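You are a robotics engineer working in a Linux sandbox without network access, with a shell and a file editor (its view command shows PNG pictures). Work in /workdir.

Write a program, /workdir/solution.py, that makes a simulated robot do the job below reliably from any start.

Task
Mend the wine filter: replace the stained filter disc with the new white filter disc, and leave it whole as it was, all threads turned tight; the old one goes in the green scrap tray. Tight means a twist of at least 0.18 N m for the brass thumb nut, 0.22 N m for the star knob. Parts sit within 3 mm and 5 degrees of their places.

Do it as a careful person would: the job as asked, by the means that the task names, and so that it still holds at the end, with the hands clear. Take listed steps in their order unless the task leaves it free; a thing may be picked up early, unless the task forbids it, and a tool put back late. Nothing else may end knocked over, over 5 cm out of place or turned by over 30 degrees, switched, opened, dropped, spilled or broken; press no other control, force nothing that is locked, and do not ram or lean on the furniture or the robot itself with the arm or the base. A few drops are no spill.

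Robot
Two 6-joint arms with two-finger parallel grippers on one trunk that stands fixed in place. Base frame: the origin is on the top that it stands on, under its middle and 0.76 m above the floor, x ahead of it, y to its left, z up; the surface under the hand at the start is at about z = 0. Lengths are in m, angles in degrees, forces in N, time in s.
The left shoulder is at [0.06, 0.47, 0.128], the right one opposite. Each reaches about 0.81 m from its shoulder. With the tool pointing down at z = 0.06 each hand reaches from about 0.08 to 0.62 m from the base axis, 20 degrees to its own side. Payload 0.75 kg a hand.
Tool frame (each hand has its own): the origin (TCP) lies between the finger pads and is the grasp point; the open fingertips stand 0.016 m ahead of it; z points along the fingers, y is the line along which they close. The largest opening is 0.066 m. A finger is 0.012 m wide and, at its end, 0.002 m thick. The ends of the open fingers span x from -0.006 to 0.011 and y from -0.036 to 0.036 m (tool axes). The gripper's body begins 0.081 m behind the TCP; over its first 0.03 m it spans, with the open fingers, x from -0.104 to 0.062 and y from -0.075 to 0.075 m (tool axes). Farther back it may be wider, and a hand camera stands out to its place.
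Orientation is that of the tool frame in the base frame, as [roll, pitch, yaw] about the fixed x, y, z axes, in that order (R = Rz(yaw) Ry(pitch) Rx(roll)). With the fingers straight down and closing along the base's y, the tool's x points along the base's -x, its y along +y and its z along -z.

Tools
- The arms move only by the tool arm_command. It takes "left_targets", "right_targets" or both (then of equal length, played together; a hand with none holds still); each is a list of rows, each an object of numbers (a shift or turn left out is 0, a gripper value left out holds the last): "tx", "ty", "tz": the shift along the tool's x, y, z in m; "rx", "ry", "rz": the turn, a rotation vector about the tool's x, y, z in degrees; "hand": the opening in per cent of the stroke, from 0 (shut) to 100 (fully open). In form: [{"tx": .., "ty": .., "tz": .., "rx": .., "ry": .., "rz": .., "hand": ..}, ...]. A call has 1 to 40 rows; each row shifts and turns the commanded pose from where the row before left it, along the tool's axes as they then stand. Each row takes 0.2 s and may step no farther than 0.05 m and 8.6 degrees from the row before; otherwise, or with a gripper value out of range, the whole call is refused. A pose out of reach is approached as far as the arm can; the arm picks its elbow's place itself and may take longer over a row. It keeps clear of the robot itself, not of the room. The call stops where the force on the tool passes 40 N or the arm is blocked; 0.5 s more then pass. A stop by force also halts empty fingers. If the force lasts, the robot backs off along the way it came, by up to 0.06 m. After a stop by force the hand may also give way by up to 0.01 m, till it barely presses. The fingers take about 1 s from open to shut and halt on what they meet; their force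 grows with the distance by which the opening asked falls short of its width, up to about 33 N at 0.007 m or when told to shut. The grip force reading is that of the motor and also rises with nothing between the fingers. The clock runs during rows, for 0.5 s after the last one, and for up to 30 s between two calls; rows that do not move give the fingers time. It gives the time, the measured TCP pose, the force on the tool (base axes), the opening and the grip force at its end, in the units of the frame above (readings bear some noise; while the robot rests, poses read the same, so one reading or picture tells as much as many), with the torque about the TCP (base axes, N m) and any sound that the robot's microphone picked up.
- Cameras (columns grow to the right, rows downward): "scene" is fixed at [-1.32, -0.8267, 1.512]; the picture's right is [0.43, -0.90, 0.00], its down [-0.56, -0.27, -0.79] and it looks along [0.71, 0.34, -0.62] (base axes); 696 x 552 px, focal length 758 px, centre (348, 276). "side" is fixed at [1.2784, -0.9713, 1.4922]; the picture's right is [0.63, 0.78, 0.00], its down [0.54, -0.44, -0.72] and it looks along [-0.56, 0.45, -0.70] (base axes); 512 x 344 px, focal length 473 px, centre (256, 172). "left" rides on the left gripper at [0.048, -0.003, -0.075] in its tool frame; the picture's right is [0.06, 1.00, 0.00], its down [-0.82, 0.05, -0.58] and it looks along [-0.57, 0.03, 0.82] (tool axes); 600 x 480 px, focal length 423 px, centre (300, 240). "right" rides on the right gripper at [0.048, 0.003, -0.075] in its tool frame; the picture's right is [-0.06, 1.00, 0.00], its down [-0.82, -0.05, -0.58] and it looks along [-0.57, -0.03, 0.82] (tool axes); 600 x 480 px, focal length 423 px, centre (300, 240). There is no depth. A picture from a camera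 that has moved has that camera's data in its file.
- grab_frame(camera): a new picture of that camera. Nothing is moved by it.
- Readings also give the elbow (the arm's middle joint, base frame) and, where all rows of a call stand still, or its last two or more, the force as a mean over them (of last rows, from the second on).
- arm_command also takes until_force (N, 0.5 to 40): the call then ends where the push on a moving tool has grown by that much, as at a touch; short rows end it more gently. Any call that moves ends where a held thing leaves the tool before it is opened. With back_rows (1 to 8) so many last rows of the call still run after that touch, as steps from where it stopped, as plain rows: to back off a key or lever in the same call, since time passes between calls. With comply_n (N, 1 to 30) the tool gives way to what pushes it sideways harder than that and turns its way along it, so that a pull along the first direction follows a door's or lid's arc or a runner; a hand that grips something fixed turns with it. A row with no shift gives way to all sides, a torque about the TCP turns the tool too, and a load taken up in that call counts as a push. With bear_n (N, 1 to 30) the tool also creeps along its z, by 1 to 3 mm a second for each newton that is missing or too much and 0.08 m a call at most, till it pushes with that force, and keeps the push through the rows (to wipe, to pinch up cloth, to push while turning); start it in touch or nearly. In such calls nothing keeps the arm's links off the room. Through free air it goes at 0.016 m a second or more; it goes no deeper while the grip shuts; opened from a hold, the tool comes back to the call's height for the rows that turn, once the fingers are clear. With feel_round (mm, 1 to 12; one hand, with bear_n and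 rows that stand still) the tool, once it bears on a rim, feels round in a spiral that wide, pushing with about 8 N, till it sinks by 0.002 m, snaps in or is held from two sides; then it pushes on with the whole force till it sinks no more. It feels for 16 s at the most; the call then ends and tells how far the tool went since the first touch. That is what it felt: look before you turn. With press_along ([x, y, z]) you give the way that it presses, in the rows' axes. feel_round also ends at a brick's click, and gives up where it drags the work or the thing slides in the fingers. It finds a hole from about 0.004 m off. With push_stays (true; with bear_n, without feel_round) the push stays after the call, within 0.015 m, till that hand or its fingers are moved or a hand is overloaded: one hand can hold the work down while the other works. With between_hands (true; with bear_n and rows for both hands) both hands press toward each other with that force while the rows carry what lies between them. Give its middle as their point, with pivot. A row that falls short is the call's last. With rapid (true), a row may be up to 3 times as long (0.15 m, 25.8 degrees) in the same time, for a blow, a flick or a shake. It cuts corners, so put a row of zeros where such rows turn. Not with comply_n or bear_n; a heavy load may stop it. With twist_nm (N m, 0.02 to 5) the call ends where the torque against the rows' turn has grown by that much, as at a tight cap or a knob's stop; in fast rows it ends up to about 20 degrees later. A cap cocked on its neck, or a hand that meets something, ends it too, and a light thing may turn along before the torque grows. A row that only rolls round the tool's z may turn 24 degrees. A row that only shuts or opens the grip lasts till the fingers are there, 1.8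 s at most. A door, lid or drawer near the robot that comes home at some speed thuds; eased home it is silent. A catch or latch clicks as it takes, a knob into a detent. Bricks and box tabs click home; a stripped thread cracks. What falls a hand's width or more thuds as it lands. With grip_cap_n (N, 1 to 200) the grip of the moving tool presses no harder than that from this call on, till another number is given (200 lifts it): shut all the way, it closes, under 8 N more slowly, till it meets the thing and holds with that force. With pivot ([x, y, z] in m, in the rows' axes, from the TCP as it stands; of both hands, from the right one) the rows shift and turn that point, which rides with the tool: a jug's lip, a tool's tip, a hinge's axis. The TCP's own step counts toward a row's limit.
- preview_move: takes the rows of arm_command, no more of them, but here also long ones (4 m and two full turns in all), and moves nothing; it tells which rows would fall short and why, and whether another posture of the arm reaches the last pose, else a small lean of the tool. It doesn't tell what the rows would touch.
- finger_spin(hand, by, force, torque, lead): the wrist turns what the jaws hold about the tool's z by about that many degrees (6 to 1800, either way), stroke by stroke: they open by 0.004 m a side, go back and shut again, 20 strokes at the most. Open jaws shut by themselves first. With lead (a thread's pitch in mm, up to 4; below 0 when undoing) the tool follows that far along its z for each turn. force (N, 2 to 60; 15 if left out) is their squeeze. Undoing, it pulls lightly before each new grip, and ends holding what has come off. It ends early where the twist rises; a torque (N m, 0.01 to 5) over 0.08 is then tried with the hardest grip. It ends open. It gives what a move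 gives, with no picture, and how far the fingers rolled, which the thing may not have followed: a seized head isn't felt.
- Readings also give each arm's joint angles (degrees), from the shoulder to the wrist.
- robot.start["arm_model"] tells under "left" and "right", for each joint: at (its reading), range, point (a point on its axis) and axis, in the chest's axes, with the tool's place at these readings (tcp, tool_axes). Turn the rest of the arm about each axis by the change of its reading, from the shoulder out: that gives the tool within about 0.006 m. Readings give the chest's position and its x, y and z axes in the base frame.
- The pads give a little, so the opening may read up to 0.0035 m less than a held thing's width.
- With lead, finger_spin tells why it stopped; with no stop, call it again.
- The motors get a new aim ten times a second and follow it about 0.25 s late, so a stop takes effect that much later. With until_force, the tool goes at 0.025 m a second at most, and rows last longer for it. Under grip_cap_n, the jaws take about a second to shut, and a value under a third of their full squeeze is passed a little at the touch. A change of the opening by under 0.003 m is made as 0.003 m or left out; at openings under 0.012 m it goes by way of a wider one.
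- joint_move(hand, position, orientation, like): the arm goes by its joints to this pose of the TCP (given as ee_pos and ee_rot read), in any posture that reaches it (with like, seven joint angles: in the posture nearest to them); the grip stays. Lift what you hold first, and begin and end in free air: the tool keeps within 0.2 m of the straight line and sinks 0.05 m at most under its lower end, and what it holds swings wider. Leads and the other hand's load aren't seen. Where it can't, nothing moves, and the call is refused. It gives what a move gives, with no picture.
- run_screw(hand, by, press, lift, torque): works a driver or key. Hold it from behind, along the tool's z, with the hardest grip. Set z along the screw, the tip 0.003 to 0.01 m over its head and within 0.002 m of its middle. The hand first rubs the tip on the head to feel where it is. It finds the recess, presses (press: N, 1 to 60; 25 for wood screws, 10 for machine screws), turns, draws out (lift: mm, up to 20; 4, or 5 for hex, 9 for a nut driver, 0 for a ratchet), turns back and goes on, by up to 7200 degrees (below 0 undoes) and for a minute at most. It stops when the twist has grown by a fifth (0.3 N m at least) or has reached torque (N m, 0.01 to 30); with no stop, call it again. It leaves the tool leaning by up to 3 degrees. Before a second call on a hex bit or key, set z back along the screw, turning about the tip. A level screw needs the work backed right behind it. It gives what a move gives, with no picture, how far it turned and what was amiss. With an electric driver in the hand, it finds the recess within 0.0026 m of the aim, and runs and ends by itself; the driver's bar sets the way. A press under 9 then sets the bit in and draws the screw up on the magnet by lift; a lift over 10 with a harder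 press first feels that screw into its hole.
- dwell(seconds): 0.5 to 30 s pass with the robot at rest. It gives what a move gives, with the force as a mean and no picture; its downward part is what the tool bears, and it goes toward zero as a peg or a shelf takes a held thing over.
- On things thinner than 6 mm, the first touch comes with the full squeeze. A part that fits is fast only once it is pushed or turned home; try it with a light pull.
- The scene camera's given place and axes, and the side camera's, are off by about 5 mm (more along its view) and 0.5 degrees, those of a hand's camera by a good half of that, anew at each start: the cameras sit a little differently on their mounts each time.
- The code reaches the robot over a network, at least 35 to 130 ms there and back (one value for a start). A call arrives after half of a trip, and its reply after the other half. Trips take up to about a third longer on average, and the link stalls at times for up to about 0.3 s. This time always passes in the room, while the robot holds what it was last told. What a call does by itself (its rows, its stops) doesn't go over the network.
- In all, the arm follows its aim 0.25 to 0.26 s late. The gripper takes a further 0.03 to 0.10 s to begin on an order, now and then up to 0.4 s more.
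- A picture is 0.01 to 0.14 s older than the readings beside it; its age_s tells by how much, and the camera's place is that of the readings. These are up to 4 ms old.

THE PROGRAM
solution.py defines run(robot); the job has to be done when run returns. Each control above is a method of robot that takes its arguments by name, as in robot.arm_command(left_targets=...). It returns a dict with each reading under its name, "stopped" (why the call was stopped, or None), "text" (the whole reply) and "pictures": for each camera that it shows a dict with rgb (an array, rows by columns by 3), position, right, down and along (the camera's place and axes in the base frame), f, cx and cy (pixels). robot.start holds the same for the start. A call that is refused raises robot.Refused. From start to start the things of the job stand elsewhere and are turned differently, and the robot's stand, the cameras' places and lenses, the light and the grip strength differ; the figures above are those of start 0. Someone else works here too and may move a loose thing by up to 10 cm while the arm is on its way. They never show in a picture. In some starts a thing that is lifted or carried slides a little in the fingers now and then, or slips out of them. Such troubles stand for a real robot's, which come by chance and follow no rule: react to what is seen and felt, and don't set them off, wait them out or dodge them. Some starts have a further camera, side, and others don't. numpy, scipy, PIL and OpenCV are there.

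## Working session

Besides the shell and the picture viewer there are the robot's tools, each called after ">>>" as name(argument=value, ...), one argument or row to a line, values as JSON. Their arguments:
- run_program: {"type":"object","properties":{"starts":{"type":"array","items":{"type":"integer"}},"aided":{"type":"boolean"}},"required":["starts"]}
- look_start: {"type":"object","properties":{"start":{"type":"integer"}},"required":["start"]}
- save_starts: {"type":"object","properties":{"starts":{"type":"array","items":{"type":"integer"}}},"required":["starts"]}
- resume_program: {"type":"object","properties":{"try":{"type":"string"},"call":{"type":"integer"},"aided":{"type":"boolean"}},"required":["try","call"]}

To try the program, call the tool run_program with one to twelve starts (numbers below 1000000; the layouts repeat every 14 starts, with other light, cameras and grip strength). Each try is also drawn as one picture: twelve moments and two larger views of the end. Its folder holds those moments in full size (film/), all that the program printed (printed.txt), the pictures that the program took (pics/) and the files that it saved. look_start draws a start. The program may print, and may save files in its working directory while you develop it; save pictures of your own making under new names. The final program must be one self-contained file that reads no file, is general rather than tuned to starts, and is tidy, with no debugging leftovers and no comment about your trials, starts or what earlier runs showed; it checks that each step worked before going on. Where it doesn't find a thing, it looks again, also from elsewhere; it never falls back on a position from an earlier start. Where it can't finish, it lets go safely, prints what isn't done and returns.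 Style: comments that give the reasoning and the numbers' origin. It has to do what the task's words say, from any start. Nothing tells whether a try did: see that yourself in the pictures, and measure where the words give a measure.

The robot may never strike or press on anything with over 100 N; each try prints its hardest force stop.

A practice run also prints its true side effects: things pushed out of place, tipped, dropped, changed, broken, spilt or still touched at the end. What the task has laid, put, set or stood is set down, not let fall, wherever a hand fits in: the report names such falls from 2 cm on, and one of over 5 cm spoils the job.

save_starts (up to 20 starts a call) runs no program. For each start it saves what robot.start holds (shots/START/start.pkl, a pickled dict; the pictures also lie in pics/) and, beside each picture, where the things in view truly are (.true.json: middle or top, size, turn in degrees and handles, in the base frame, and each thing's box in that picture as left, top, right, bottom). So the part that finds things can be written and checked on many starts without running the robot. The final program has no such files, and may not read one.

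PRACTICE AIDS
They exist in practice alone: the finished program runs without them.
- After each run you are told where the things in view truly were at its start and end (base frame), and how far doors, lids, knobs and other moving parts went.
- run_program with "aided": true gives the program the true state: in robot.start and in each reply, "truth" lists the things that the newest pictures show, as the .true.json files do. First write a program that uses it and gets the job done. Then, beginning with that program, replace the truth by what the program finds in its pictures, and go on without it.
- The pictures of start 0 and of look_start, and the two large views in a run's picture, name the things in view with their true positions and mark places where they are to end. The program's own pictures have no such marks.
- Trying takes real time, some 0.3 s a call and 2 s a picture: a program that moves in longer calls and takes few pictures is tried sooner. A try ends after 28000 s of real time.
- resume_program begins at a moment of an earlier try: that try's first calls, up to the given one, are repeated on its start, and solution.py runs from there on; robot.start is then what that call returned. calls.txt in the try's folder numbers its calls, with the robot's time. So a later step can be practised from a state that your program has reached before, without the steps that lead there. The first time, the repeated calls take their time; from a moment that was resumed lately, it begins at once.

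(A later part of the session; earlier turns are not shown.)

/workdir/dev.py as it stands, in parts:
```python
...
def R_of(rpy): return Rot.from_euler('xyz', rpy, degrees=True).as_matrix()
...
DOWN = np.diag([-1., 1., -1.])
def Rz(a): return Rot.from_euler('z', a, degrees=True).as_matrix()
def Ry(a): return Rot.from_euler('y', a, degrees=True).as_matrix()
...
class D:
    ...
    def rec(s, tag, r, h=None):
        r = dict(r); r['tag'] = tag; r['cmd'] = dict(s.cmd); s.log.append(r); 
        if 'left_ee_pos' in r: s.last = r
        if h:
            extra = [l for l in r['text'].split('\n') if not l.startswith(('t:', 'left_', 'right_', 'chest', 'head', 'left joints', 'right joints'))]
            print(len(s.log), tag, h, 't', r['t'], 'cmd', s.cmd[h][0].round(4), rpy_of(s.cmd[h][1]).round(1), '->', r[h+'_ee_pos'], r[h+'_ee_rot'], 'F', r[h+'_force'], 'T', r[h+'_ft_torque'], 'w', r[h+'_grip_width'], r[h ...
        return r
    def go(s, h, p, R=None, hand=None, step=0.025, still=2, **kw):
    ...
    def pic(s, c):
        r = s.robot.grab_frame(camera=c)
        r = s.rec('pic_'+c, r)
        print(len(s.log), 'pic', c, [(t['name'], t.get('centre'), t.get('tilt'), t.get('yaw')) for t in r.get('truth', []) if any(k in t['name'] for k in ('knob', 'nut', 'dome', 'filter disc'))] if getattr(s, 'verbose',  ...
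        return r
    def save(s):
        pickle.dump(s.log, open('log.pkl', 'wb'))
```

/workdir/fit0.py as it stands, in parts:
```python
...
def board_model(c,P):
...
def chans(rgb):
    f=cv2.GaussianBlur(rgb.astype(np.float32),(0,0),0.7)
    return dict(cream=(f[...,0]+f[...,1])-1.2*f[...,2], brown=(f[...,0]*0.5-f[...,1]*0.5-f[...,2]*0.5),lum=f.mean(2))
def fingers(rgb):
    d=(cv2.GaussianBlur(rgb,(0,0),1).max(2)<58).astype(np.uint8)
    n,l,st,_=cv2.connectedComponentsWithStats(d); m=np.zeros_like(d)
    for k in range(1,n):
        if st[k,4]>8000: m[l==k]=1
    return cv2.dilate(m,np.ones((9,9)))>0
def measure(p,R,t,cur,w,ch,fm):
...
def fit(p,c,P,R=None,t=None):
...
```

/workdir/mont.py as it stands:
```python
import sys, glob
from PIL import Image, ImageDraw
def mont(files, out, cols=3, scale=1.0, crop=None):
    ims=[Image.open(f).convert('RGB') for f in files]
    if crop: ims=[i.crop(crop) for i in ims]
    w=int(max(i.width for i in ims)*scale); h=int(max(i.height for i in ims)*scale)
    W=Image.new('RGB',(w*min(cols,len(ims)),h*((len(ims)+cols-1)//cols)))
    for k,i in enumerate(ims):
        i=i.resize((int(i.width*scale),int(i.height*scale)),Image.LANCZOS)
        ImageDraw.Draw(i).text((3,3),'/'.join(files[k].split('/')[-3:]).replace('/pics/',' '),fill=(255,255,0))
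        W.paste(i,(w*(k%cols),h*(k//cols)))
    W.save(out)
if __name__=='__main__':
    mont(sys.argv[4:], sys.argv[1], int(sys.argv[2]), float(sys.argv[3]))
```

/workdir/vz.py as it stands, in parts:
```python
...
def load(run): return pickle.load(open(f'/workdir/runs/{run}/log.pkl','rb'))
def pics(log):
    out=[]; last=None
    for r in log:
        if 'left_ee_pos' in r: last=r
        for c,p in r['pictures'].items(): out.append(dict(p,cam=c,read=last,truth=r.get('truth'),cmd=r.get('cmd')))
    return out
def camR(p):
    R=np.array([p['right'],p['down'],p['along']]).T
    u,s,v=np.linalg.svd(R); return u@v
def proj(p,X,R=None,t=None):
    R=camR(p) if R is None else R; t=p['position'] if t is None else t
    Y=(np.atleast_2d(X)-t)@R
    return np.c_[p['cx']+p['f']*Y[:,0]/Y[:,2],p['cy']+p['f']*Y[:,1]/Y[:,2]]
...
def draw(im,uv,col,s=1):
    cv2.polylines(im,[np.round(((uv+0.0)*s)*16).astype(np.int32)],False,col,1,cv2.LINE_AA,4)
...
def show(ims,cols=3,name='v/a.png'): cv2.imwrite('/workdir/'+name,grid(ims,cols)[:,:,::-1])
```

View /workdir/v/a.png

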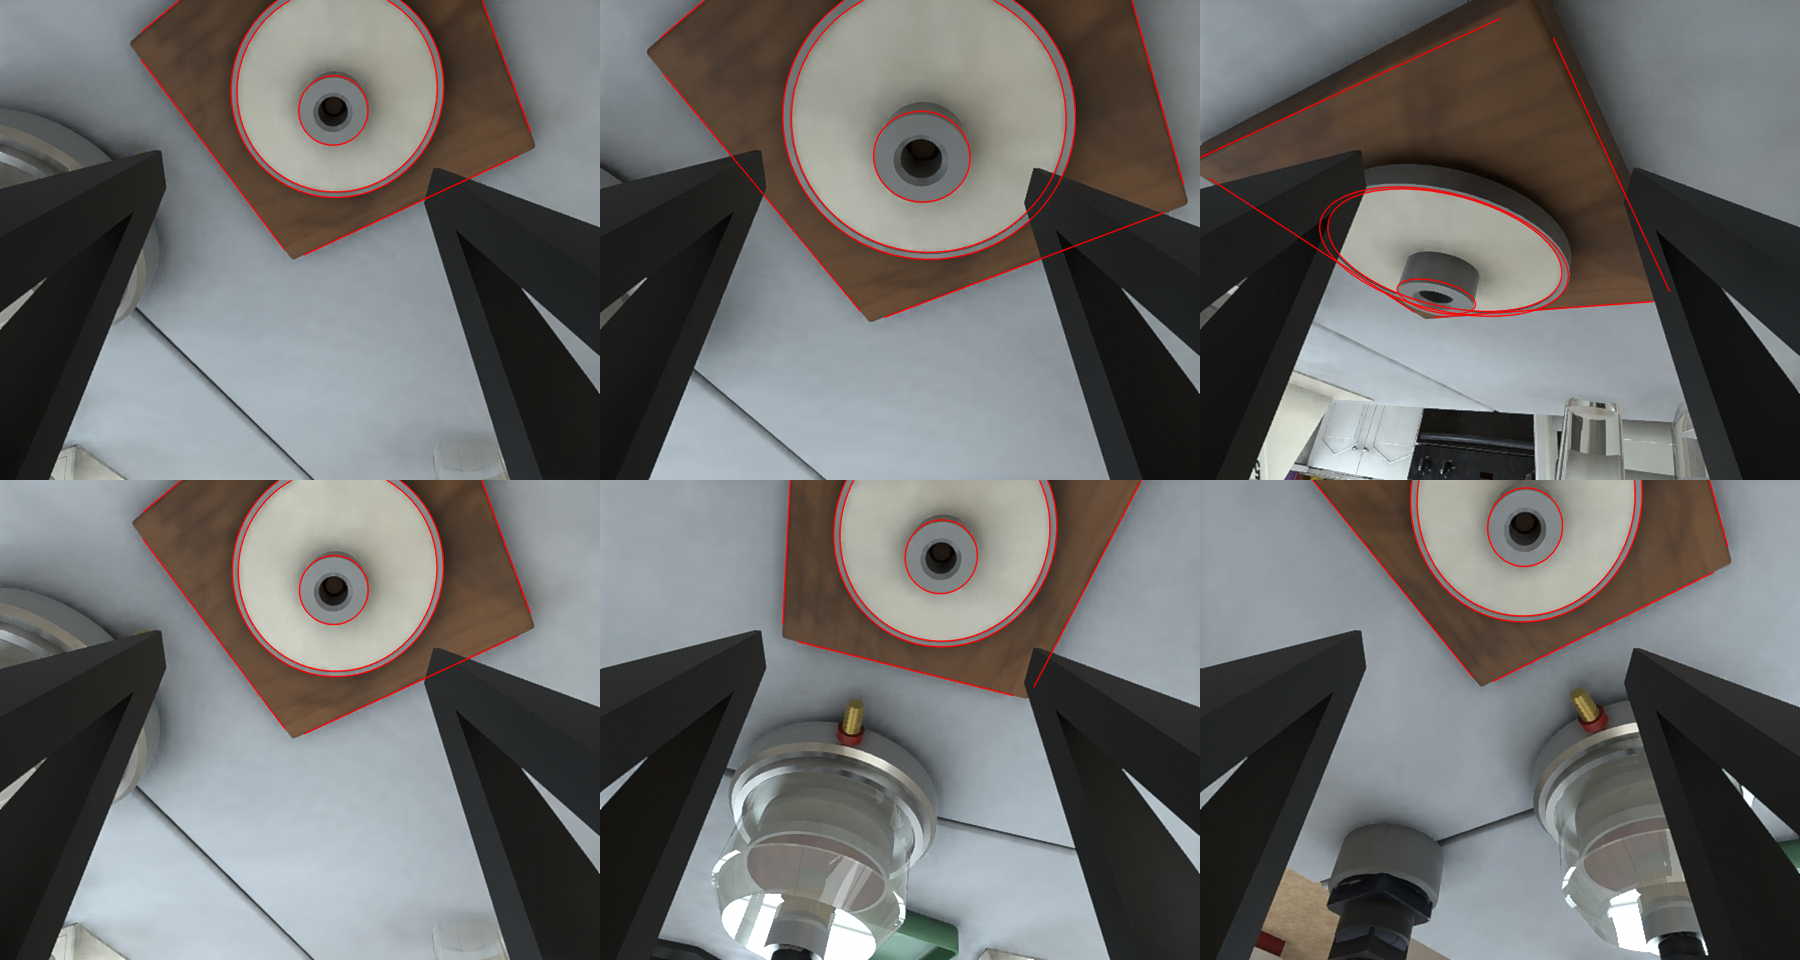

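```bash
cd /workdir; cat > an1.py <<'EOF'
from fit0 import *
c=np.array([0.27,0.208]); P=[0.0474,0.0265,0.05,0.0279,0.0155,0.014]
for run in ('004_start1','004_start2'):
    A=pics(load(run)); F=[fit(p,c,P) for p in A]
    pickle.dump([(f[0],f[1],f[3]) for f in F],open(f'runs/{run}/fits.pkl','wb'))
    # mount: true cam pos = tcp_read + e + Rtrue_tool @ m
    Rc=R_of(A[0]['read']['left_ee_rot']).T@camR(A[0])
    M=[];b=[]
    for p,f in list(zip(A,F))[:10]:
        Rt=f[0]@Rc.T; M.append(np.c_[np.eye(3),Rt[:,:2]]); b.append(f[1]-p['read']['left_ee_pos']+0.075*Rt[:,2])
    x=np.linalg.lstsq(np.vstack(M),np.concatenate(b),rcond=None)[0]; print(run,'e,m',x*1000); m=np.r_[x[3:],-0.075]
    for k,(p,f) in enumerate(zip(A,F)):
        Rt=f[0]@Rc.T; tcp=f[1]-Rt@m; rd=np.array(p['read']['left_ee_pos']); Rr=camR(p)@Rc.T
        tcp2=p['position']-Rr@[0.048,-0.003,-0.075]
        print(k,np.degrees(Rot.from_matrix(f[0]@camR(p).T).as_rotvec()).round(2),'true-cmd',((tcp-p['cmd']['left'][0])*1000).round(1),'true-read',((tcp-rd)*1000).round(1),'true-camread',((tcp-tcp2)*1000).round(1),f[3].round(2))
EOF
python3 an1.py | sed 's/  */ /g'
```

```text
004_start1 e,m [-6.9417 1.9474 8.4691 51.3286 -2.5095]
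0 [-3.75 5.27 9.17] true-cmd [-7.1 1. 8.1] true-read [-7.1 2. 8.3] true-camread [-7.6 0.5 8.6] 0.09
1 [-3.87 5.4 9.09] true-cmd [-6.6 1.3 7.3] true-read [-7. 2.1 8.4] true-camread [-7.1 1. 8.7] 0.09
2 [-3.87 5.42 9.17] true-cmd [-7. 1.5 7.3] true-read [-7.2 1.9 8.5] true-camread [-6.9 0.8 8.5] 0.07
3 [-3.83 5.49 9.14] true-cmd [-6.8 1.7 7.3] true-read [-6.9 1.9 8.7] true-camread [-6.7 0.5 8.6] 0.07
4 [-3.82 5.48 9.14] true-cmd [-6.9 1.1 7.3] true-read [-6.8 1.8 8.7] true-camread [-6.5 0.6 8.6] 0.06
5 [-3.86 5.36 9.12] true-cmd [-7.8 2.4 7.3] true-read [-6.8 2. 8.4] true-camread [-7.1 0.9 8.6] 0.1
6 [-3.75 5.26 9.17] true-cmd [-7.7 2.1 7.4] true-read [-7. 1.9 8.4] true-camread [-7.7 0.5 8.7] 0.08
7 [-3.66 5.36 9.23] true-cmd [-7. 1.4 7.3] true-read [-6.8 1.9 8.4] true-camread [-7.3 0.3 8.5] 0.07
8 [-3.64 5.4 9.18] true-cmd [-7.3 1.8 7.4] true-read [-6.9 2. 8.5] true-camread [-7.2 0.1 8.6] 0.09
9 [-3.78 5.24 9.17] true-cmd [-7.3 1.9 7.3] true-read [-7.1 1.9 8.4] true-camread [-7.8 0.6 8.3] 0.08
10 [-3.79 5.25 9.17] true-cmd [-4.5 2.2 8.2] true-read [-6.8 1.9 8.4] true-camread [-7.4 0.3 8.6] 0.07
11 [-3.77 5.35 9.16] true-cmd [-11.1 3. 7.8] true-read [-7.1 2. 8.4] true-camread [-7.6 0.7 8.4] 0.08
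12 [-3.85 5.24 9.15] true-cmd [-7.4 5.4 7.6] true-read [-7.1 1.6 8.4] true-camread [-7.8 0.3 8.4] 0.09
13 [-3.76 5.27 9.2 ] true-cmd [-7.4 1.6 6.3] true-read [-6.8 2. 8.2] true-camread [-7.3 0.4 8.8] 0.09
14 [-3.85 5.34 9.08] true-cmd [-6. 0.5 12.2] true-read [-7. 2.1 8.3] true-camread [-7.4 0.7 8.3] 0.08
15 [-3.7 5.24 9.27] true-cmd [-8.8 3.9 2.2] true-read [-6.8 1.8 8.2] true-camread [-7.5 0.5 8.7] 0.09
16 [-3.71 5.24 9.26] true-cmd [-9.9 3.4 3. ] true-read [-6.8 1.9 8.4] true-camread [-7.5 0.3 8.7] 0.09
17 [-3.74 5.22 9.26] true-cmd [-9.8 3.4 4.1] true-read [-6.9 1.7 8.6] true-camread [-7.3 0.1 8.6] 0.09
18 [-3.78 5.23 9.23] true-cmd [-9.9 3.5 5.1] true-read [-6.9 1.6 8.2] true-camread [-7.3 0.4 8.7] 0.08
19 [-3.78 5.23 9.17] true-cmd [-10. 2.5 6.9] true-read [-7. 1.9 8.5] true-camread [-7.4 0.4 8.4] 0.09
20 [-3.83 5.22 9.16] true-cmd [-10. 2.4 7.2] true-read [-6.9 1.8 8.4] true-camread [-7.2 0.3 8.5] 0.09
21 [-3.84 5.19 9.16] true-cmd [-10.1 2.3 7.7] true-read [-7. 1.9 8.3] true-camread [-7.3 0.4 8.6] 0.07
22 [-3.85 5.21 9.15] true-cmd [-8.4 2.2 7.8] true-read [-7. 1.9 8.3] true-camread [-7.2 0.5 8.6] 0.07
23 [-3.86 5.21 9.14] true-cmd [-6.8 2.2 7.8] true-read [-7. 1.9 8.3] true-camread [-7.3 0.5 8.6] 0.08
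24 [-3.86 5.22 9.15] true-cmd [-5.3 2.2 7.8] true-read [-6.9 1.9 8.4] true-camread [-7.2 0.5 8.6] 0.07
25 [-3.84 5.19 9.16] true-cmd [-4. 2.2 7.7] true-read [-7. 1.9 8.3] true-camread [-7.3 0.5 8.6] 0.07
26 [-3.85 5.26 9.19] true-cmd [-3.8 2.1 6.9] true-read [-6.8 2. 8.3] true-camread [-7.6 0.6 8.6] 0.07
27 [-3.79 5.27 9.19] true-cmd [-3.9 1.7 6.6] true-read [-7.1 1.9 8.4] true-camread [-7.3 0.5 8.6] 0.07
28 [-3.8 5.25 9.18] true-cmd [-3.7 2.4 6.9] true-read [-6.9 1.7 8.4] true-camread [-7.6 0.4 8.6] 0.09
29 [-3.74 5.25 9.2 ] true-cmd [-3.8 2.2 6.6] true-read [-7. 1.6 8.5] true-camread [-7.5 0.6 8.7] 0.1
30 [-3.79 5.26 9.2 ] true-cmd [-6.6 2.6 6.6] true-read [-7. 1.6 8.4] true-camread [-7.6 0.5 8.6] 0.1
31 [-3.76 5.27 9.21] true-cmd [-7.3 1.9 6.8] true-read [-6.7 1.9 8.4] true-camread [-7.6 0.5 8.4] 0.1
32 [-3.75 5.31 9.19] true-cmd [-6.7 2.2 6.9] true-read [-6.8 1.8 8.3] true-camread [-7.4 0.3 8.7] 0.1
33 [-3.72 5.36 9.17] true-cmd [-6.2 1.8 6.8] true-read [-6.6 1.8 8.3] true-camread [-7.3 0.4 8.5] 0.09Traceback (most recent call last):
  File "/workdir/an1.py", line 4, in <module>
    A=pics(load(run)); F=[fit(p,c,P) for p in A]
                          ~~~^^^^^^^
  File "/workdir/fit0.py", line 61, in fit
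    if R is None: R,t=init(p,c)
                      ~~~~^^^^^
  File "/workdir/fit0.py", line 53, in init
    k=max(range(1,n),key=lambda k:st[k,4]/(1+np.linalg.norm(ce[k]-u0)/50)**2)
ValueError: max() iterable argument is empty
```

```bash
cd /workdir; sed -i "s/            print(len(s.log), tag, h,/            s.say(len(s.log), tag, h,/; s/        print(len(s.log), 'pic', c,/        s.say(len(s.log), 'pic', c,/" dev.py; cat >> dev.py <<'EOF'
    def say(s, *a):
        with open('dbg.txt', 'a') as f: print(*a, file=f)
EOF
cat > solution.py <<'EOF'
import sys; sys.path.insert(0, '/workdir')
from dev import *
def run(robot):
    d = D(robot); go = d.go
    b = np.array([t['centre'] for t in robot.start['truth'] if t['name']=='disc board'][0]); b[2]=0
    go('right', np.array([0.25, -0.33, 0.25]), DOWN)
    def view(dx,dy,z,a=None,pitch=0):
        if a is None: a = np.degrees(np.arctan2(-dy,-dx))
        go('left', b+[dx,dy,z], Rz(a)@Ry(pitch)@DOWN); d.pic('left')
    view(-0.03,0,0.2,0); view(-0.06,0,0.28,0); view(-0.02,0,0.12,0); view(-0.1,0,0.10,0)
    view(-0.12,-0.06,0.2); view(-0.025,-0.15,0.23); view(-0.025,-0.205,0.22); view(-0.025,-0.205,0.19)
    view(0.0,-0.05,0.2,90); view(0.1,-0.07,0.2,120);view(0.0,0.0,0.2,0)
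    view(0.0,0.08,0.2); view(0.08,0.08,0.12); view(0.10,0.04,0.08,-150); view(0,0.1,0.07); view(-0.07,0.05,0.12); view(-0.05,0.0,0.2,0,15); view(-0.1,0.0,0.12,0,-20)
    view(-0.03,0,0.2,0)
    d.save()
EOF
```

```text
(no output)
```

>>> run_program(
  starts=[1,2,5],
)

```text
start 1: the program crashed; ended at 0 s after 0 calls; force stops 0; side effects: none; picture: runs/005_start1/film.png
truly, at the start (base frame, m): white filter disc middle [0.245, -0.007, 0.048], turned -90.0 degrees; white filter disc middle [0.27, 0.208, 0.028], turned -90.0 degrees; filter dome middle [0.245, -0.007, 0.078], turned -90.0 degrees; brass thumb nut middle [0.245, -0.007, 0.097], turned -90.0 degrees; star knob middle [0.245, -0.007, 0.14], turned -90.0 degrees; stained filter disc middle [0.245, -0.007, 0.076], turned -90.0 degrees; green scrap tray top [0.314, -0.229, 0.004], turned -102.0 degrees; wine filter base middle [0.245, -0.007, 0.067], turned -90.0 degrees; disc board middle [0.27, 0.208, 0.015], turned -90.0 degrees; scrap tray middle [0.314, -0.229, 0.014], turned -102.0 degrees; glass middle [0.603, 0.15, 0.045], turned -170.0 degrees; water carafe middle [0.61, 0.278, 0.105], turned 180.0 degrees
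truly, at the end (base frame, m): white filter disc middle [0.245, -0.007, 0.048], turned -90.0 degrees; white filter disc middle [0.27, 0.208, 0.028], turned -90.0 degrees; filter dome middle [0.245, -0.007, 0.078], turned -90.0 degrees; brass thumb nut middle [0.245, -0.007, 0.097], turned -90.0 degrees; star knob middle [0.245, -0.007, 0.14], turned -90.0 degrees; stained filter disc middle [0.245, -0.007, 0.076], turned -90.0 degrees; green scrap tray top [0.314, -0.229, 0.004], turned -102.0 degrees; wine filter base middle [0.245, -0.007, 0.067], turned -90.0 degrees; disc board middle [0.27, 0.208, 0.015], turned -90.0 degrees; scrap tray middle [0.314, -0.229, 0.014], turned -102.0 degrees; glass middle [0.603, 0.15, 0.045], turned -170.0 degrees; water carafe middle [0.61, 0.278, 0.105], turned 180.0 degrees
Traceback (most recent call last):
  File "solution.py", line 5, in run
    b = np.array([t['centre'] for t in robot.start['truth'] if t['name']=='disc board'][0]); b[2]=0
                                       ~~~~~~~~~~~^^^^^^^^^
KeyError: 'truth'

start 2: the program crashed; ended at 0 s after 0 calls; force stops 0; side effects: none; picture: runs/005_start2/film.png
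truly, at the start (base frame, m): white filter disc middle [0.245, -0.007, 0.048], turned -90.0 degrees; white filter disc middle [0.27, 0.208, 0.028], turned -90.0 degrees; filter dome middle [0.245, -0.007, 0.078], turned -90.0 degrees; brass thumb nut middle [0.245, -0.007, 0.097], turned -90.0 degrees; star knob middle [0.245, -0.007, 0.14], turned -90.0 degrees; stained filter disc middle [0.245, -0.007, 0.076], turned -90.0 degrees; green scrap tray top [0.302, -0.224, 0.004], turned -81.0 degrees; wine filter base middle [0.245, -0.007, 0.067], turned -90.0 degrees; scrap tray middle [0.302, -0.224, 0.014], turned -81.0 degrees; disc board middle [0.27, 0.208, 0.015], turned -90.0 degrees; glass middle [0.598, 0.129, 0.045], turned 169.0 degrees; water carafe middle [0.61, 0.278, 0.105], turned 180.0 degrees
truly, at the end (base frame, m): white filter disc middle [0.245, -0.007, 0.048], turned -90.0 degrees; white filter disc middle [0.27, 0.208, 0.028], turned -90.0 degrees; filter dome middle [0.245, -0.007, 0.078], turned -90.0 degrees; brass thumb nut middle [0.245, -0.007, 0.097], turned -90.0 degrees; star knob middle [0.245, -0.007, 0.14], turned -90.0 degrees; stained filter disc middle [0.245, -0.007, 0.076], turned -90.0 degrees; green scrap tray top [0.302, -0.224, 0.004], turned -81.0 degrees; wine filter base middle [0.245, -0.007, 0.067], turned -90.0 degrees; scrap tray middle [0.302, -0.224, 0.014], turned -81.0 degrees; disc board middle [0.27, 0.208, 0.015], turned -90.0 degrees; glass middle [0.598, 0.129, 0.045], turned 169.0 degrees; water carafe middle [0.61, 0.278, 0.105], turned 180.0 degrees
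Traceback (most recent call last):
  File "solution.py", line 5, in run
    b = np.array([t['centre'] for t in robot.start['truth'] if t['name']=='disc board'][0]); b[2]=0
                                       ~~~~~~~~~~~^^^^^^^^^
KeyError: 'truth'

start 5: the program crashed; ended at 0 s after 0 calls; force stops 0; side effects: none; picture: runs/005_start5/film.png
truly, at the start (base frame, m): white filter disc middle [0.245, -0.007, 0.048], turned -90.0 degrees; white filter disc middle [0.27, 0.208, 0.028], turned -90.0 degrees; filter dome middle [0.245, -0.007, 0.078], turned -90.0 degrees; brass thumb nut middle [0.245, -0.007, 0.097], turned -90.0 degrees; star knob middle [0.245, -0.007, 0.14], turned -90.0 degrees; stained filter disc middle [0.245, -0.007, 0.076], turned -90.0 degrees; green scrap tray top [0.296, -0.219, 0.004], turned -93.0 degrees; wine filter base middle [0.245, -0.007, 0.067], turned -90.0 degrees; disc board middle [0.27, 0.208, 0.015], turned -90.0 degrees; scrap tray middle [0.296, -0.219, 0.014], turned -93.0 degrees; glass middle [0.591, 0.125, 0.045], turned -175.0 degrees; water carafe middle [0.61, 0.278, 0.105], turned 180.0 degrees
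truly, at the end (base frame, m): white filter disc middle [0.245, -0.007, 0.048], turned -90.0 degrees; white filter disc middle [0.27, 0.208, 0.028], turned -90.0 degrees; filter dome middle [0.245, -0.007, 0.078], turned -90.0 degrees; brass thumb nut middle [0.245, -0.007, 0.097], turned -90.0 degrees; star knob middle [0.245, -0.007, 0.14], turned -90.0 degrees; stained filter disc middle [0.245, -0.007, 0.076], turned -90.0 degrees; green scrap tray top [0.296, -0.219, 0.004], turned -93.0 degrees; wine filter base middle [0.245, -0.007, 0.067], turned -90.0 degrees; disc board middle [0.27, 0.208, 0.015], turned -90.0 degrees; scrap tray middle [0.296, -0.219, 0.014], turned -93.0 degrees; glass middle [0.591, 0.125, 0.045], turned -175.0 degrees; water carafe middle [0.61, 0.278, 0.105], turned 180.0 degrees
Traceback (most recent call last):
  File "solution.py", line 5, in run
    b = np.array([t['centre'] for t in robot.start['truth'] if t['name']=='disc board'][0]); b[2]=0
                                       ~~~~~~~~~~~^^^^^^^^^
KeyError: 'truth'
```

>>> run_program(
  starts=[1,2,5],
  aided=true,
)

```text
start 1: the program ran to its end; ended at 46 s after 39 calls; force stops 0; side effects: none; picture: runs/006_start1/film.png
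truly, at the start (base frame, m): white filter disc middle [0.245, -0.007, 0.048], turned -90.0 degrees; white filter disc middle [0.27, 0.208, 0.028], turned -90.0 degrees; filter dome middle [0.245, -0.007, 0.078], turned -90.0 degrees; brass thumb nut middle [0.245, -0.007, 0.097], turned -90.0 degrees; star knob middle [0.245, -0.007, 0.14], turned -90.0 degrees; stained filter disc middle [0.245, -0.007, 0.076], turned -90.0 degrees; green scrap tray top [0.314, -0.229, 0.004], turned -102.0 degrees; wine filter base middle [0.245, -0.007, 0.067], turned -90.0 degrees; disc board middle [0.27, 0.208, 0.015], turned -90.0 degrees; scrap tray middle [0.314, -0.229, 0.014], turned -102.0 degrees; glass middle [0.603, 0.15, 0.045], turned -170.0 degrees; water carafe middle [0.61, 0.278, 0.105], turned 180.0 degrees
truly, at the end (base frame, m): white filter disc middle [0.245, -0.007, 0.048], turned -90.0 degrees; white filter disc middle [0.27, 0.208, 0.028], turned -90.0 degrees; filter dome middle [0.245, -0.007, 0.078], turned -90.0 degrees; brass thumb nut middle [0.245, -0.007, 0.097], turned -90.0 degrees; star knob middle [0.245, -0.007, 0.14], turned -90.0 degrees; stained filter disc middle [0.245, -0.007, 0.076], turned -90.0 degrees; green scrap tray top [0.314, -0.229, 0.004], turned -102.0 degrees; disc board middle [0.27, 0.208, 0.015], turned -90.0 degrees; scrap tray middle [0.314, -0.229, 0.014], turned -102.0 degrees; wine filter base middle [0.245, -0.007, 0.067], turned -90.0 degrees; wine filter leaflet middle [0.54, -0.415, 0.133], turned -89.0 degrees; water carafe middle [0.61, 0.278, 0.105], turned 180.0 degrees; glass middle [0.603, 0.15, 0.045], turned -170.0 degrees; orange middle [0.52, 0.463, 0.038], turned -178.0 degrees; fruit bowl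 middle [0.555, 0.453, 0.036], turned 180.0 degrees

start 2: the program ran to its end; ended at 46 s after 39 calls; force stops 0; side effects: none; picture: runs/006_start2/film.png
truly, at the start (base frame, m): white filter disc middle [0.245, -0.007, 0.048], turned -90.0 degrees; white filter disc middle [0.27, 0.208, 0.028], turned -90.0 degrees; filter dome middle [0.245, -0.007, 0.078], turned -90.0 degrees; brass thumb nut middle [0.245, -0.007, 0.097], turned -90.0 degrees; star knob middle [0.245, -0.007, 0.14], turned -90.0 degrees; stained filter disc middle [0.245, -0.007, 0.076], turned -90.0 degrees; green scrap tray top [0.302, -0.224, 0.004], turned -81.0 degrees; wine filter base middle [0.245, -0.007, 0.067], turned -90.0 degrees; scrap tray middle [0.302, -0.224, 0.014], turned -81.0 degrees; disc board middle [0.27, 0.208, 0.015], turned -90.0 degrees; glass middle [0.598, 0.129, 0.045], turned 169.0 degrees; water carafe middle [0.61, 0.278, 0.105], turned 180.0 degrees
truly, at the end (base frame, m): white filter disc middle [0.245, -0.007, 0.048], turned -90.0 degrees; white filter disc middle [0.27, 0.208, 0.028], turned -90.0 degrees; filter dome middle [0.245, -0.007, 0.078], turned -90.0 degrees; brass thumb nut middle [0.245, -0.007, 0.097], turned -90.0 degrees; star knob middle [0.245, -0.007, 0.14], turned -90.0 degrees; stained filter disc middle [0.245, -0.007, 0.076], turned -90.0 degrees; green scrap tray top [0.302, -0.224, 0.004], turned -81.0 degrees; disc board middle [0.27, 0.208, 0.015], turned -90.0 degrees; scrap tray middle [0.302, -0.224, 0.014], turned -81.0 degrees; wine filter base middle [0.245, -0.007, 0.067], turned -90.0 degrees; wine filter leaflet middle [0.549, -0.402, 0.133], turned -94.0 degrees; water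 carafe middle [0.61, 0.278, 0.105], turned 180.0 degrees; glass middle [0.598, 0.129, 0.045], turned 169.0 degrees; orange middle [0.503, 0.466, 0.038], turned -177.0 degrees; fruit bowl middle [0.539, 0.456, 0.036], turned -180.0 degrees

start 5: the program ran to its end; ended at 48 s after 39 calls; force stops 0; side effects: none; picture: runs/006_start5/film.png
truly, at the start (base frame, m): white filter disc middle [0.245, -0.007, 0.048], turned -90.0 degrees; white filter disc middle [0.27, 0.208, 0.028], turned -90.0 degrees; filter dome middle [0.245, -0.007, 0.078], turned -90.0 degrees; brass thumb nut middle [0.245, -0.007, 0.097], turned -90.0 degrees; star knob middle [0.245, -0.007, 0.14], turned -90.0 degrees; stained filter disc middle [0.245, -0.007, 0.076], turned -90.0 degrees; green scrap tray top [0.296, -0.219, 0.004], turned -93.0 degrees; wine filter base middle [0.245, -0.007, 0.067], turned -90.0 degrees; disc board middle [0.27, 0.208, 0.015], turned -90.0 degrees; scrap tray middle [0.296, -0.219, 0.014], turned -93.0 degrees; glass middle [0.591, 0.125, 0.045], turned -175.0 degrees; water carafe middle [0.61, 0.278, 0.105], turned 180.0 degrees
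truly, at the end (base frame, m): white filter disc middle [0.245, -0.007, 0.048], turned -90.0 degrees; white filter disc middle [0.27, 0.208, 0.028], turned -90.0 degrees; filter dome middle [0.245, -0.007, 0.078], turned -90.0 degrees; brass thumb nut middle [0.245, -0.007, 0.097], turned -90.0 degrees; star knob middle [0.245, -0.007, 0.14], turned -90.0 degrees; stained filter disc middle [0.245, -0.007, 0.076], turned -90.0 degrees; green scrap tray top [0.296, -0.219, 0.004], turned -93.0 degrees; disc board middle [0.27, 0.208, 0.015], turned -90.0 degrees; scrap tray middle [0.296, -0.219, 0.014], turned -93.0 degrees; wine filter base middle [0.245, -0.007, 0.067], turned -90.0 degrees; wine filter leaflet middle [0.538, -0.439, 0.133], turned -89.0 degrees; water carafe middle [0.61, 0.278, 0.105], turned 180.0 degrees; glass middle [0.591, 0.125, 0.045], turned -175.0 degrees; orange middle [0.52, 0.463, 0.038], turned -178.0 degrees; fruit bowl middle [0.555, 0.453, 0.036], turned 180.0 degrees
```

```bash
cd /workdir; cat > fit1.py <<'EOF'
from fit0 import *
import fit0
def table_col(rgb):
    f=rgb[::4,::4].reshape(-1,3).astype(float); f=f[f.mean(1)>90]
    r=np.log(f[:,2]/f[:,0]); f=f[r>np.percentile(r,50)]
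    return np.median(f,0)
def init2(p,c,tc,R=None,t=None):
    f=cv2.GaussianBlur(p['rgb'].astype(np.float32),(0,0),1.2)/tc; 
    if R is None: R=camR(p); t=p['position'].copy()
    w=np.log((f[...,0]+.02)/(f[...,2]+.02)); L=f.mean(2)
    m=((w>0.12)&(w<0.45)&(L>0.6)).astype(np.uint8); m=cv2.morphologyEx(m,cv2.MORPH_OPEN,np.ones((5,5)))
    n,l,st,ce=cv2.connectedComponentsWithStats(m); u0=proj(p,[c[0],c[1],0.028],R,t)[0]
    k=max(range(1,n),key=lambda k:st[k,4]/(1+np.linalg.norm(ce[k]-u0)/50)**2)
    cs=max(cv2.findContours((l==k).astype(np.uint8),cv2.RETR_EXTERNAL,cv2.CHAIN_APPROX_NONE)[0],key=len)[:,0]
    cs=cs[(cs[:,1]>3)&~fingers(p['rgb'])[cs[:,1],cs[:,0]]]
    d=np.c_[(cs-[300,240])/p['f'],np.ones(len(cs))]@R.T
    def r(x):
        tt=t+x; X=tt+d*((0.0265-tt[2])/d[:,2])[:,None]; return np.linalg.norm(X[:,:2]-c,axis=1)-0.0474
    return R,t+least_squares(r,np.zeros(3),loss='cauchy',f_scale=0.001).x
if __name__=='__main__':
  c=np.array([0.27,0.208]); P=[0.0474,0.0265,0.05,0.0279,0.0155,0.014]
  for run in ('006_start1','006_start2','006_start5'):
    A=pics(load(run)); tc=table_col(A[0]['rgb']); F=[]; dR=np.eye(3); ims=[]
    for p in A:
        p2=dict(p,rgb=np.clip(p['rgb']/tc*[160,170,185],0,255).astype(np.uint8))
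        R,t=init2(p,c,tc,dR@camR(p),p['position'])
        f=fit(p2,c,P,R,t); f=fit(p2,c,P,f[0],f[1]); F.append((f[0],f[1],f[3])); 
        if f[3]<0.2: dR=f[0]@camR(p).T
        im=p['rgb'].copy()
        for X,_,_ in board_model(c,P): draw(im,proj(p,X,f[0],f[1]),(255,0,0))
        ims.append(cv2.resize(im,None,fx=.5,fy=.5,interpolation=cv2.INTER_AREA))
        if run=='006_start2': print(np.degrees(Rot.from_matrix(f[0]@camR(p).T).as_rotvec()).round(2),((f[1]-p['position'])*1000).round(1),f[3].round(2),table_col(p['rgb']))
    pickle.dump(F,open(f'runs/{run}/fits.pkl','wb'))
    if run=='006_start2': show(ims,5)
EOF
python3 fit1.py
```

```text
[-0.01 -1.32 -1.12] [ 1.3 -2.6  3.7] 0.11 [129. 142. 151.]
[-0.17 -1.23 -0.9 ] [ 0.9 -1.4  4.1] 0.1 [140. 153. 161.]
[-0.1  -1.16 -1.36] [ 2.  -2.9  3.7] 0.1 [140. 154. 163.]
[-0.41 -1.14 -1.42] [ 0.4 -3.6  3.6] 0.26 [131. 144. 153.]
[-0.28 -1.01 -1.11] [-1.4 -2.1  4.4] 0.11 [136. 150. 159.]
[-0.2  -0.71 -0.93] [-4.3 -1.5  4.6] 0.09 [141. 156. 165.]
[-0.38 -0.64 -0.83] [-5.2 -0.7  5. ] 0.09 [143. 158. 167.]
[-0.42 -0.63 -0.92] [-4.9 -1.2  5.4] 0.13 [149. 164. 173.]
[-0.16 -0.69 -1.06] [-3.7 -1.5  5.1] 0.1 [132. 145. 154.]
[ 0.07 -0.61 -1.06] [-4.8 -3.1  3.7] 0.09 [138. 152. 161.]
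[ 0.18 -1.34 -1.11] [ 1.2 -2.8  3.9] 0.1 [138. 152. 161.]
[-0.33 -1.38 -1.14] [ 1.2 -5.7  4.4] 0.1 [141. 157. 166.]
[-0.39 -1.01 -1.31] [-0.5 -6.9  3.6] 0.2 [143. 157. 166.]
[-0.39 -0.87 -1.58] [-0.8 -8.3  3.6] 0.24 [135. 149. 158.]
[-0.47 -1.32 -1.49] [ 2.2 -7.   2.8] 0.28 [113. 124. 131.]
[-0.45 -1.44 -1.32] [ 2.  -4.4  3.1] 0.17 [136. 151. 160.]
[-0.08 -1.26 -1.12] [ 1.6 -2.4  2.4] 0.13 [125. 138. 146.]
[-0.41 -0.94 -1.29] [-1.2 -4.3  6. ] 0.2 [144. 158. 167.]
[-0.04 -1.28 -1.09] [ 1.2 -2.4  3.8] 0.11 [150. 165. 174.]/workdir/fit1.py:5: RuntimeWarning: divide by zero encountered in log
  r=np.log(f[:,2]/f[:,0]); f=f[r>np.percentile(r,50)]
```

View /workdir/v/a.png

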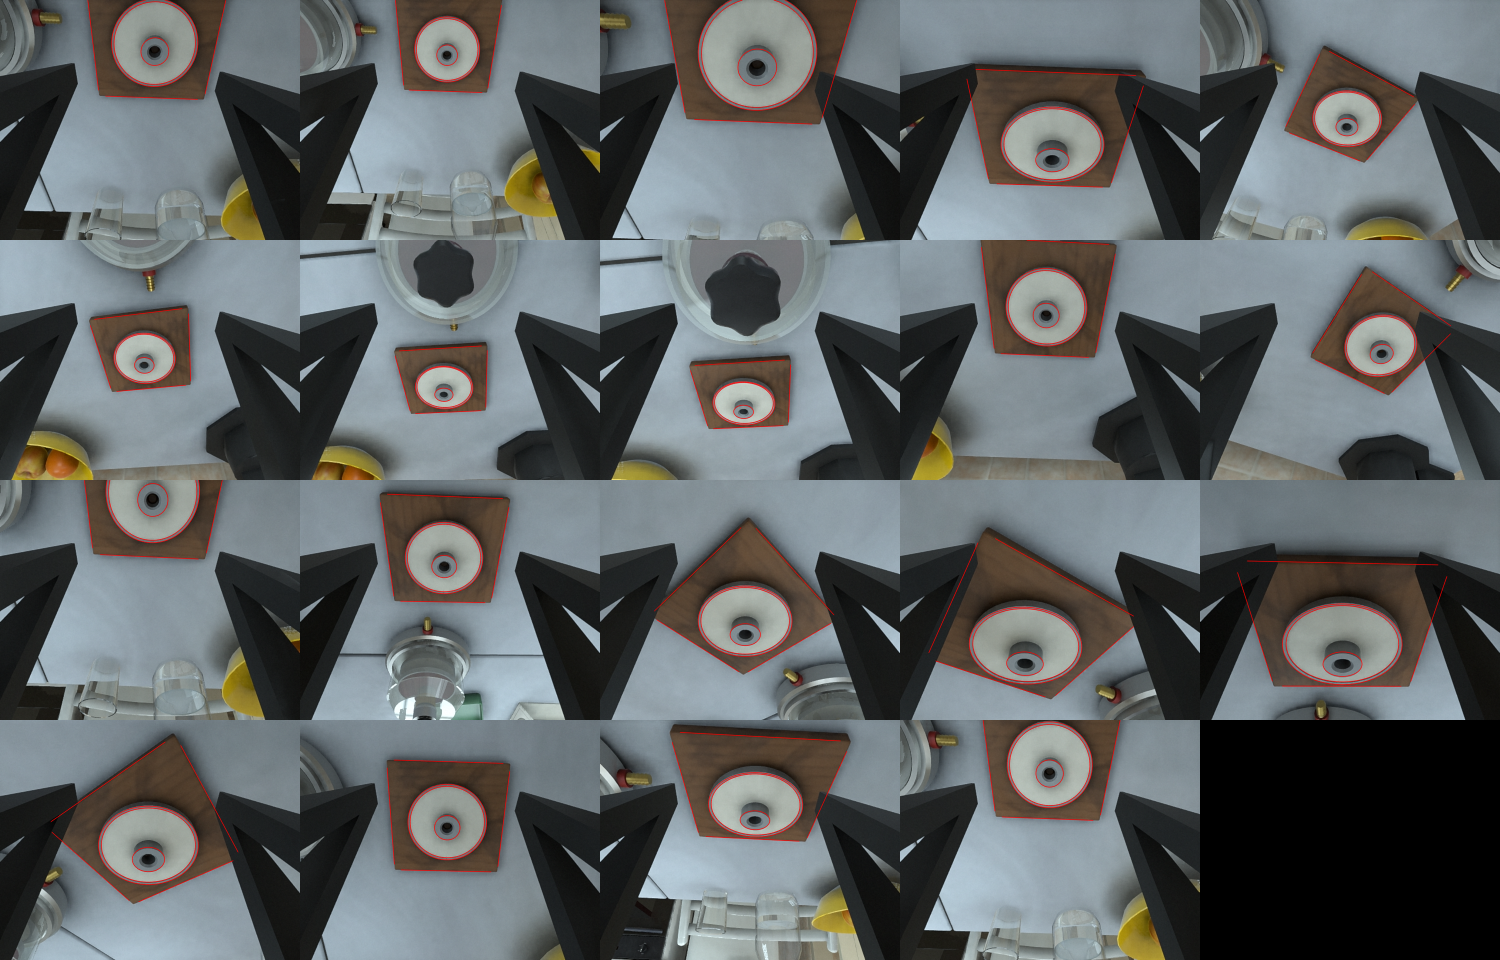

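```bash
cd /workdir; cat > an2.py <<'EOF'
from fit1 import *
from scipy.sparse import lil_matrix
c=np.array([0.27,0.208]); P=[0.0474,0.0265,0.05,0.0279,0.0155,0.014]
A=[];F=[];runs=('006_start1','006_start2','006_start5')
for run in runs:
    a=pics(load(run)); tc=table_col(a[0]['rgb'])
    A+=[dict(p,rgb=np.clip(p['rgb']/tc*[160,170,185],0,255).astype(np.uint8)) for p in a]; F+=pickle.load(open(f'runs/{run}/fits.pkl','rb'))
F=[list(f) for f in F]; B=np.zeros(4)
CH=[(chans(p['rgb']),fingers(p['rgb'])) for p in A]
for it in range(4):
    cur=board_model(c,P)
    MS=[measure(p,f[0],f[1],cur,2,*ch) for p,f,ch in zip(A,F,CH)]
    typ=[np.concatenate([np.full(m[0].sum(),min(j,3)) for j,m in enumerate(ms)]) for ms in MS]
    def r(x):
        cur=board_model(c,[x[0],x[1],x[2],x[3],x[4],x[5]]); o=[]
        for k,(p,f) in enumerate(zip(A,F)):
            y=x[10+6*k:16+6*k]; o.append(res(p,Rot.from_rotvec(y[:3]).as_matrix()@f[0],f[1]+y[3:],cur,MS[k])+1000*x[6:10][typ[k]])
        return np.concatenate(o)
    n=[len(t) for t in typ]; S=lil_matrix((sum(n),10+6*len(A)),dtype=int); S[:,:10]=1; o=0
    for k,m in enumerate(n): S[o:o+m,10+6*k:16+6*k]=1; o+=m
    x=np.r_[P,B,np.zeros(6*len(A))]
    from scipy.optimize._numdiff import approx_derivative
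    for _ in range(4):
        e=r(x); J=approx_derivative(r,x,method='2-point',abs_step=1e-7,sparsity=S); w=1/(1+(e/0.4)**2)
        H=(J.T@J.multiply(w[:,None])).toarray(); x=x-np.linalg.solve(H+1e-3*np.eye(len(x)),J.T@(w*e))
    P=list(x[:6]); B=x[6:10]; print(np.round(np.array(P)*1000,2),B*1000,np.median(abs(r(x))))
    for k,f in enumerate(F):
        y=x[10+6*k:16+6*k]; f[0]=Rot.from_rotvec(y[:3]).as_matrix()@f[0]; f[1]=f[1]+y[3:]
for i,run in enumerate(runs): pickle.dump(F[19*i:19*i+19],open(f'runs/{run}/fits.pkl','wb'))
EOF
python3 an2.py 2>&1 | grep -v -i -e warn -e 'r=np'
cat > an3.py <<'EOF'
from vz import *
from scipy.optimize import least_squares
def fk(am,q):
    R=np.eye(3); t=np.zeros(3); ax=[];pt=[]
    for j in range(7):
        a=np.array(am['axis'][j]); 
        if not a.any(): continue
        a=a/np.linalg.norm(a); p=np.array(am['point'][j])+[0,0,0.128]
        ax.append(R@a); pt.append(R@p+t)
        Q=Rot.from_rotvec(a*np.radians(q[j]-am['at'][j])).as_matrix()
        t=R@(p-Q@p)+t; R=R@Q
    return R@np.array(am['tool_axes']).T, R@(np.array(am['tcp'])+[0,0,0.128])+t, np.array(ax), np.array(pt)
RC=np.array([[0.06,0.9982,0],[-0.8168,0.0491,-0.5748],[-0.5738,0.0345,0.8183]]).T
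u,s,v=np.linalg.svd(RC); RC=u@v
for run,st in (('006_start1',1),('006_start2',2),('006_start5',5)):
    A=pics(load(run)); F=pickle.load(open(f'runs/{run}/fits.pkl','rb'))
    am=pickle.load(open(f'shots/{st}/start.pkl','rb'))['arm_model']['left']
    def model(x,p):
        q=np.array(p['read']['left_joint angles']); R0,t0,ax,pt=fk(am,q)
        dq=np.insert(x[:6],2,0.); 
        # gravity sag: moment arms
        m=lambda j,P: np.cross(P-pt[j],[0,0,-1])@ax[j]
        dq[1]+=x[12]*(m(1,pt[2])*0.6+m(1,pt[4])*1.0+m(1,t0)*0.3)/0.6; dq[3]+=x[13]*(m(2,pt[4])+m(2,t0)*0.3)/0.4; dq[5]+=x[14]*m(4,t0)/0.2
        R1,t1,_,_=fk(am,q+dq)
        Rt=R1@R0.T@R_of(p['read']['left_ee_rot']); tt=t1-t0+p['read']['left_ee_pos']+x[15:18]/1000
        return Rt@Rot.from_rotvec(np.radians(x[9:12])).as_matrix()@RC, tt+Rt@(np.array([0.048,-0.003,-0.075])+x[6:9]/1000)
    for name,free in (('offsets',range(12)),('+sag',range(15)),('+sag+shift',range(18))):
        free=list(free)
        def r(y,full=False):
            x=np.zeros(18); x[free]=y; o=[]
            for p,f in zip(A,F):
                R,t=model(x,p); cb=np.array([0.27,0.208,0.025])
                o.append(np.r_[np.degrees(Rot.from_matrix(f[0]@R.T).as_rotvec())*3,(f[0].T@(cb-f[1])-R.T@(cb-t))*1000])
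            return np.array(o) if full else np.r_[np.concatenate(o),x[6:9]/10,x[11]*3,x[15:18]/20]
        s=least_squares(r,np.zeros(len(free)),loss='soft_l1'); e=r(s.x,True)
        print(run,name,s.x.round(2),'rms',(np.sqrt((e**2).mean(0))/[3,3,3,1,1,1]).round(2))
EOF
python3 an3.py | sed 's/  */ /g'
```

```text
[47.82 25.39 50.29 26.3  15.13 13.54] [-0.6838 -0.1455 -0.1601 -0.5894] 0.09457232199205867
[47.81 25.39 50.29 26.29 15.16 13.53] [-0.7068 -0.1874 -0.2203 -0.6471] 0.09812078840752553
[47.81 25.4  50.29 26.3  15.17 13.55] [-0.7555 -0.2388 -0.2452 -0.7175] 0.10227530852357791
[47.81 25.41 50.3  26.31 15.17 13.57] [-0.809  -0.2942 -0.2657 -0.7866] 0.10108074158702052
006_start1 offsets [-2.9 -0.97 1.04 6.62 0.3 4.61 3.52 2.5 -4.99 0.03 -0.14 -0. ] rms [0.19 0.09 0.13 1.37 0.61 1.69]
006_start1 +sag [-2.9 -1.77 0.94 6.59 0.33 4.61 3.37 2.53 -4.68 0.05 -0.06 -0. 0.9 0.14 -0.47] rms [0.22 0.11 0.12 1.35 0.74 0.81]
006_start1 +sag+shift [-1.71 -0.29 0.07 6.66 0.27 5.74 3.29 0.49 -4.7 0.04 -0.15 -0. 0.05 0.1 -0.15 2.47 8.77 0.01] rms [0.09 0.1 0.12 0.35 0.34 0.53]
006_start2 offsets [ 0.84 -0.3 -0.17 -0.65 -0.4 -0.29 -3.12 0.37 0.12 -0.3 -0.2 0. ] rms [0.11 0.06 0.06 0.69 0.5 1.28]
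006_start2 +sag [ 0.85 -0.93 -0.42 -0.68 -0.29 -0.28 -3.21 0.24 0.85 -0.3 -0.14 0. 0.68 0.23 0.98] rms [0.15 0.09 0.06 0.57 0.53 0.72]
006_start2 +sag+shift [ 0.35 0.21 -1.22 -0.66 -0.15 -0.78 -3.55 0.89 -2.12 -0.29 -0.2 0. 0.11 0.16 0.05 -4.8 1.17 -3.31] rms [0.09 0.08 0.06 0.3 0.22 0.39]
006_start5 offsets [-0.13 -0.25 0.61 0.91 -0.92 1.16 -0.21 2.71 -0.23 0.22 0.03 -0. ] rms [0.1 0.14 0.05 0.26 0.38 1.19]
006_start5 +sag [-0.14 -0.68 0.22 0.9 -0.9 1.16 -0.34 2.64 0. 0.23 0.08 -0. 0.46 0.46 0.3 ] rms [0.17 0.17 0.05 0.3 0.4 0.67]
006_start5 +sag+shift [-0.4 0.1 -0.26 0.91 -0.9 0.9 -0.59 2.98 0.64 0.24 0.03 -0. 0.08 0.45 0.02 -2.82 1.03 0.92] rms [0.11 0.14 0.05 0.42 0.32 0.61]
```

```bash
cd /workdir
python3 -c "
from vz import *
ims=[]
for run in ('004_start1','004_start2'):
    P=pics(load(run))
    for i in (-5,-3,-1): ims.append(cv2.resize((255*(P[i]['rgb'][100:330,100:500]/255)**0.6).astype(np.uint8),None,fx=1.5,fy=1.5,interpolation=cv2.INTER_CUBIC))
show(ims,3)
"
```

```text
(no output)
```

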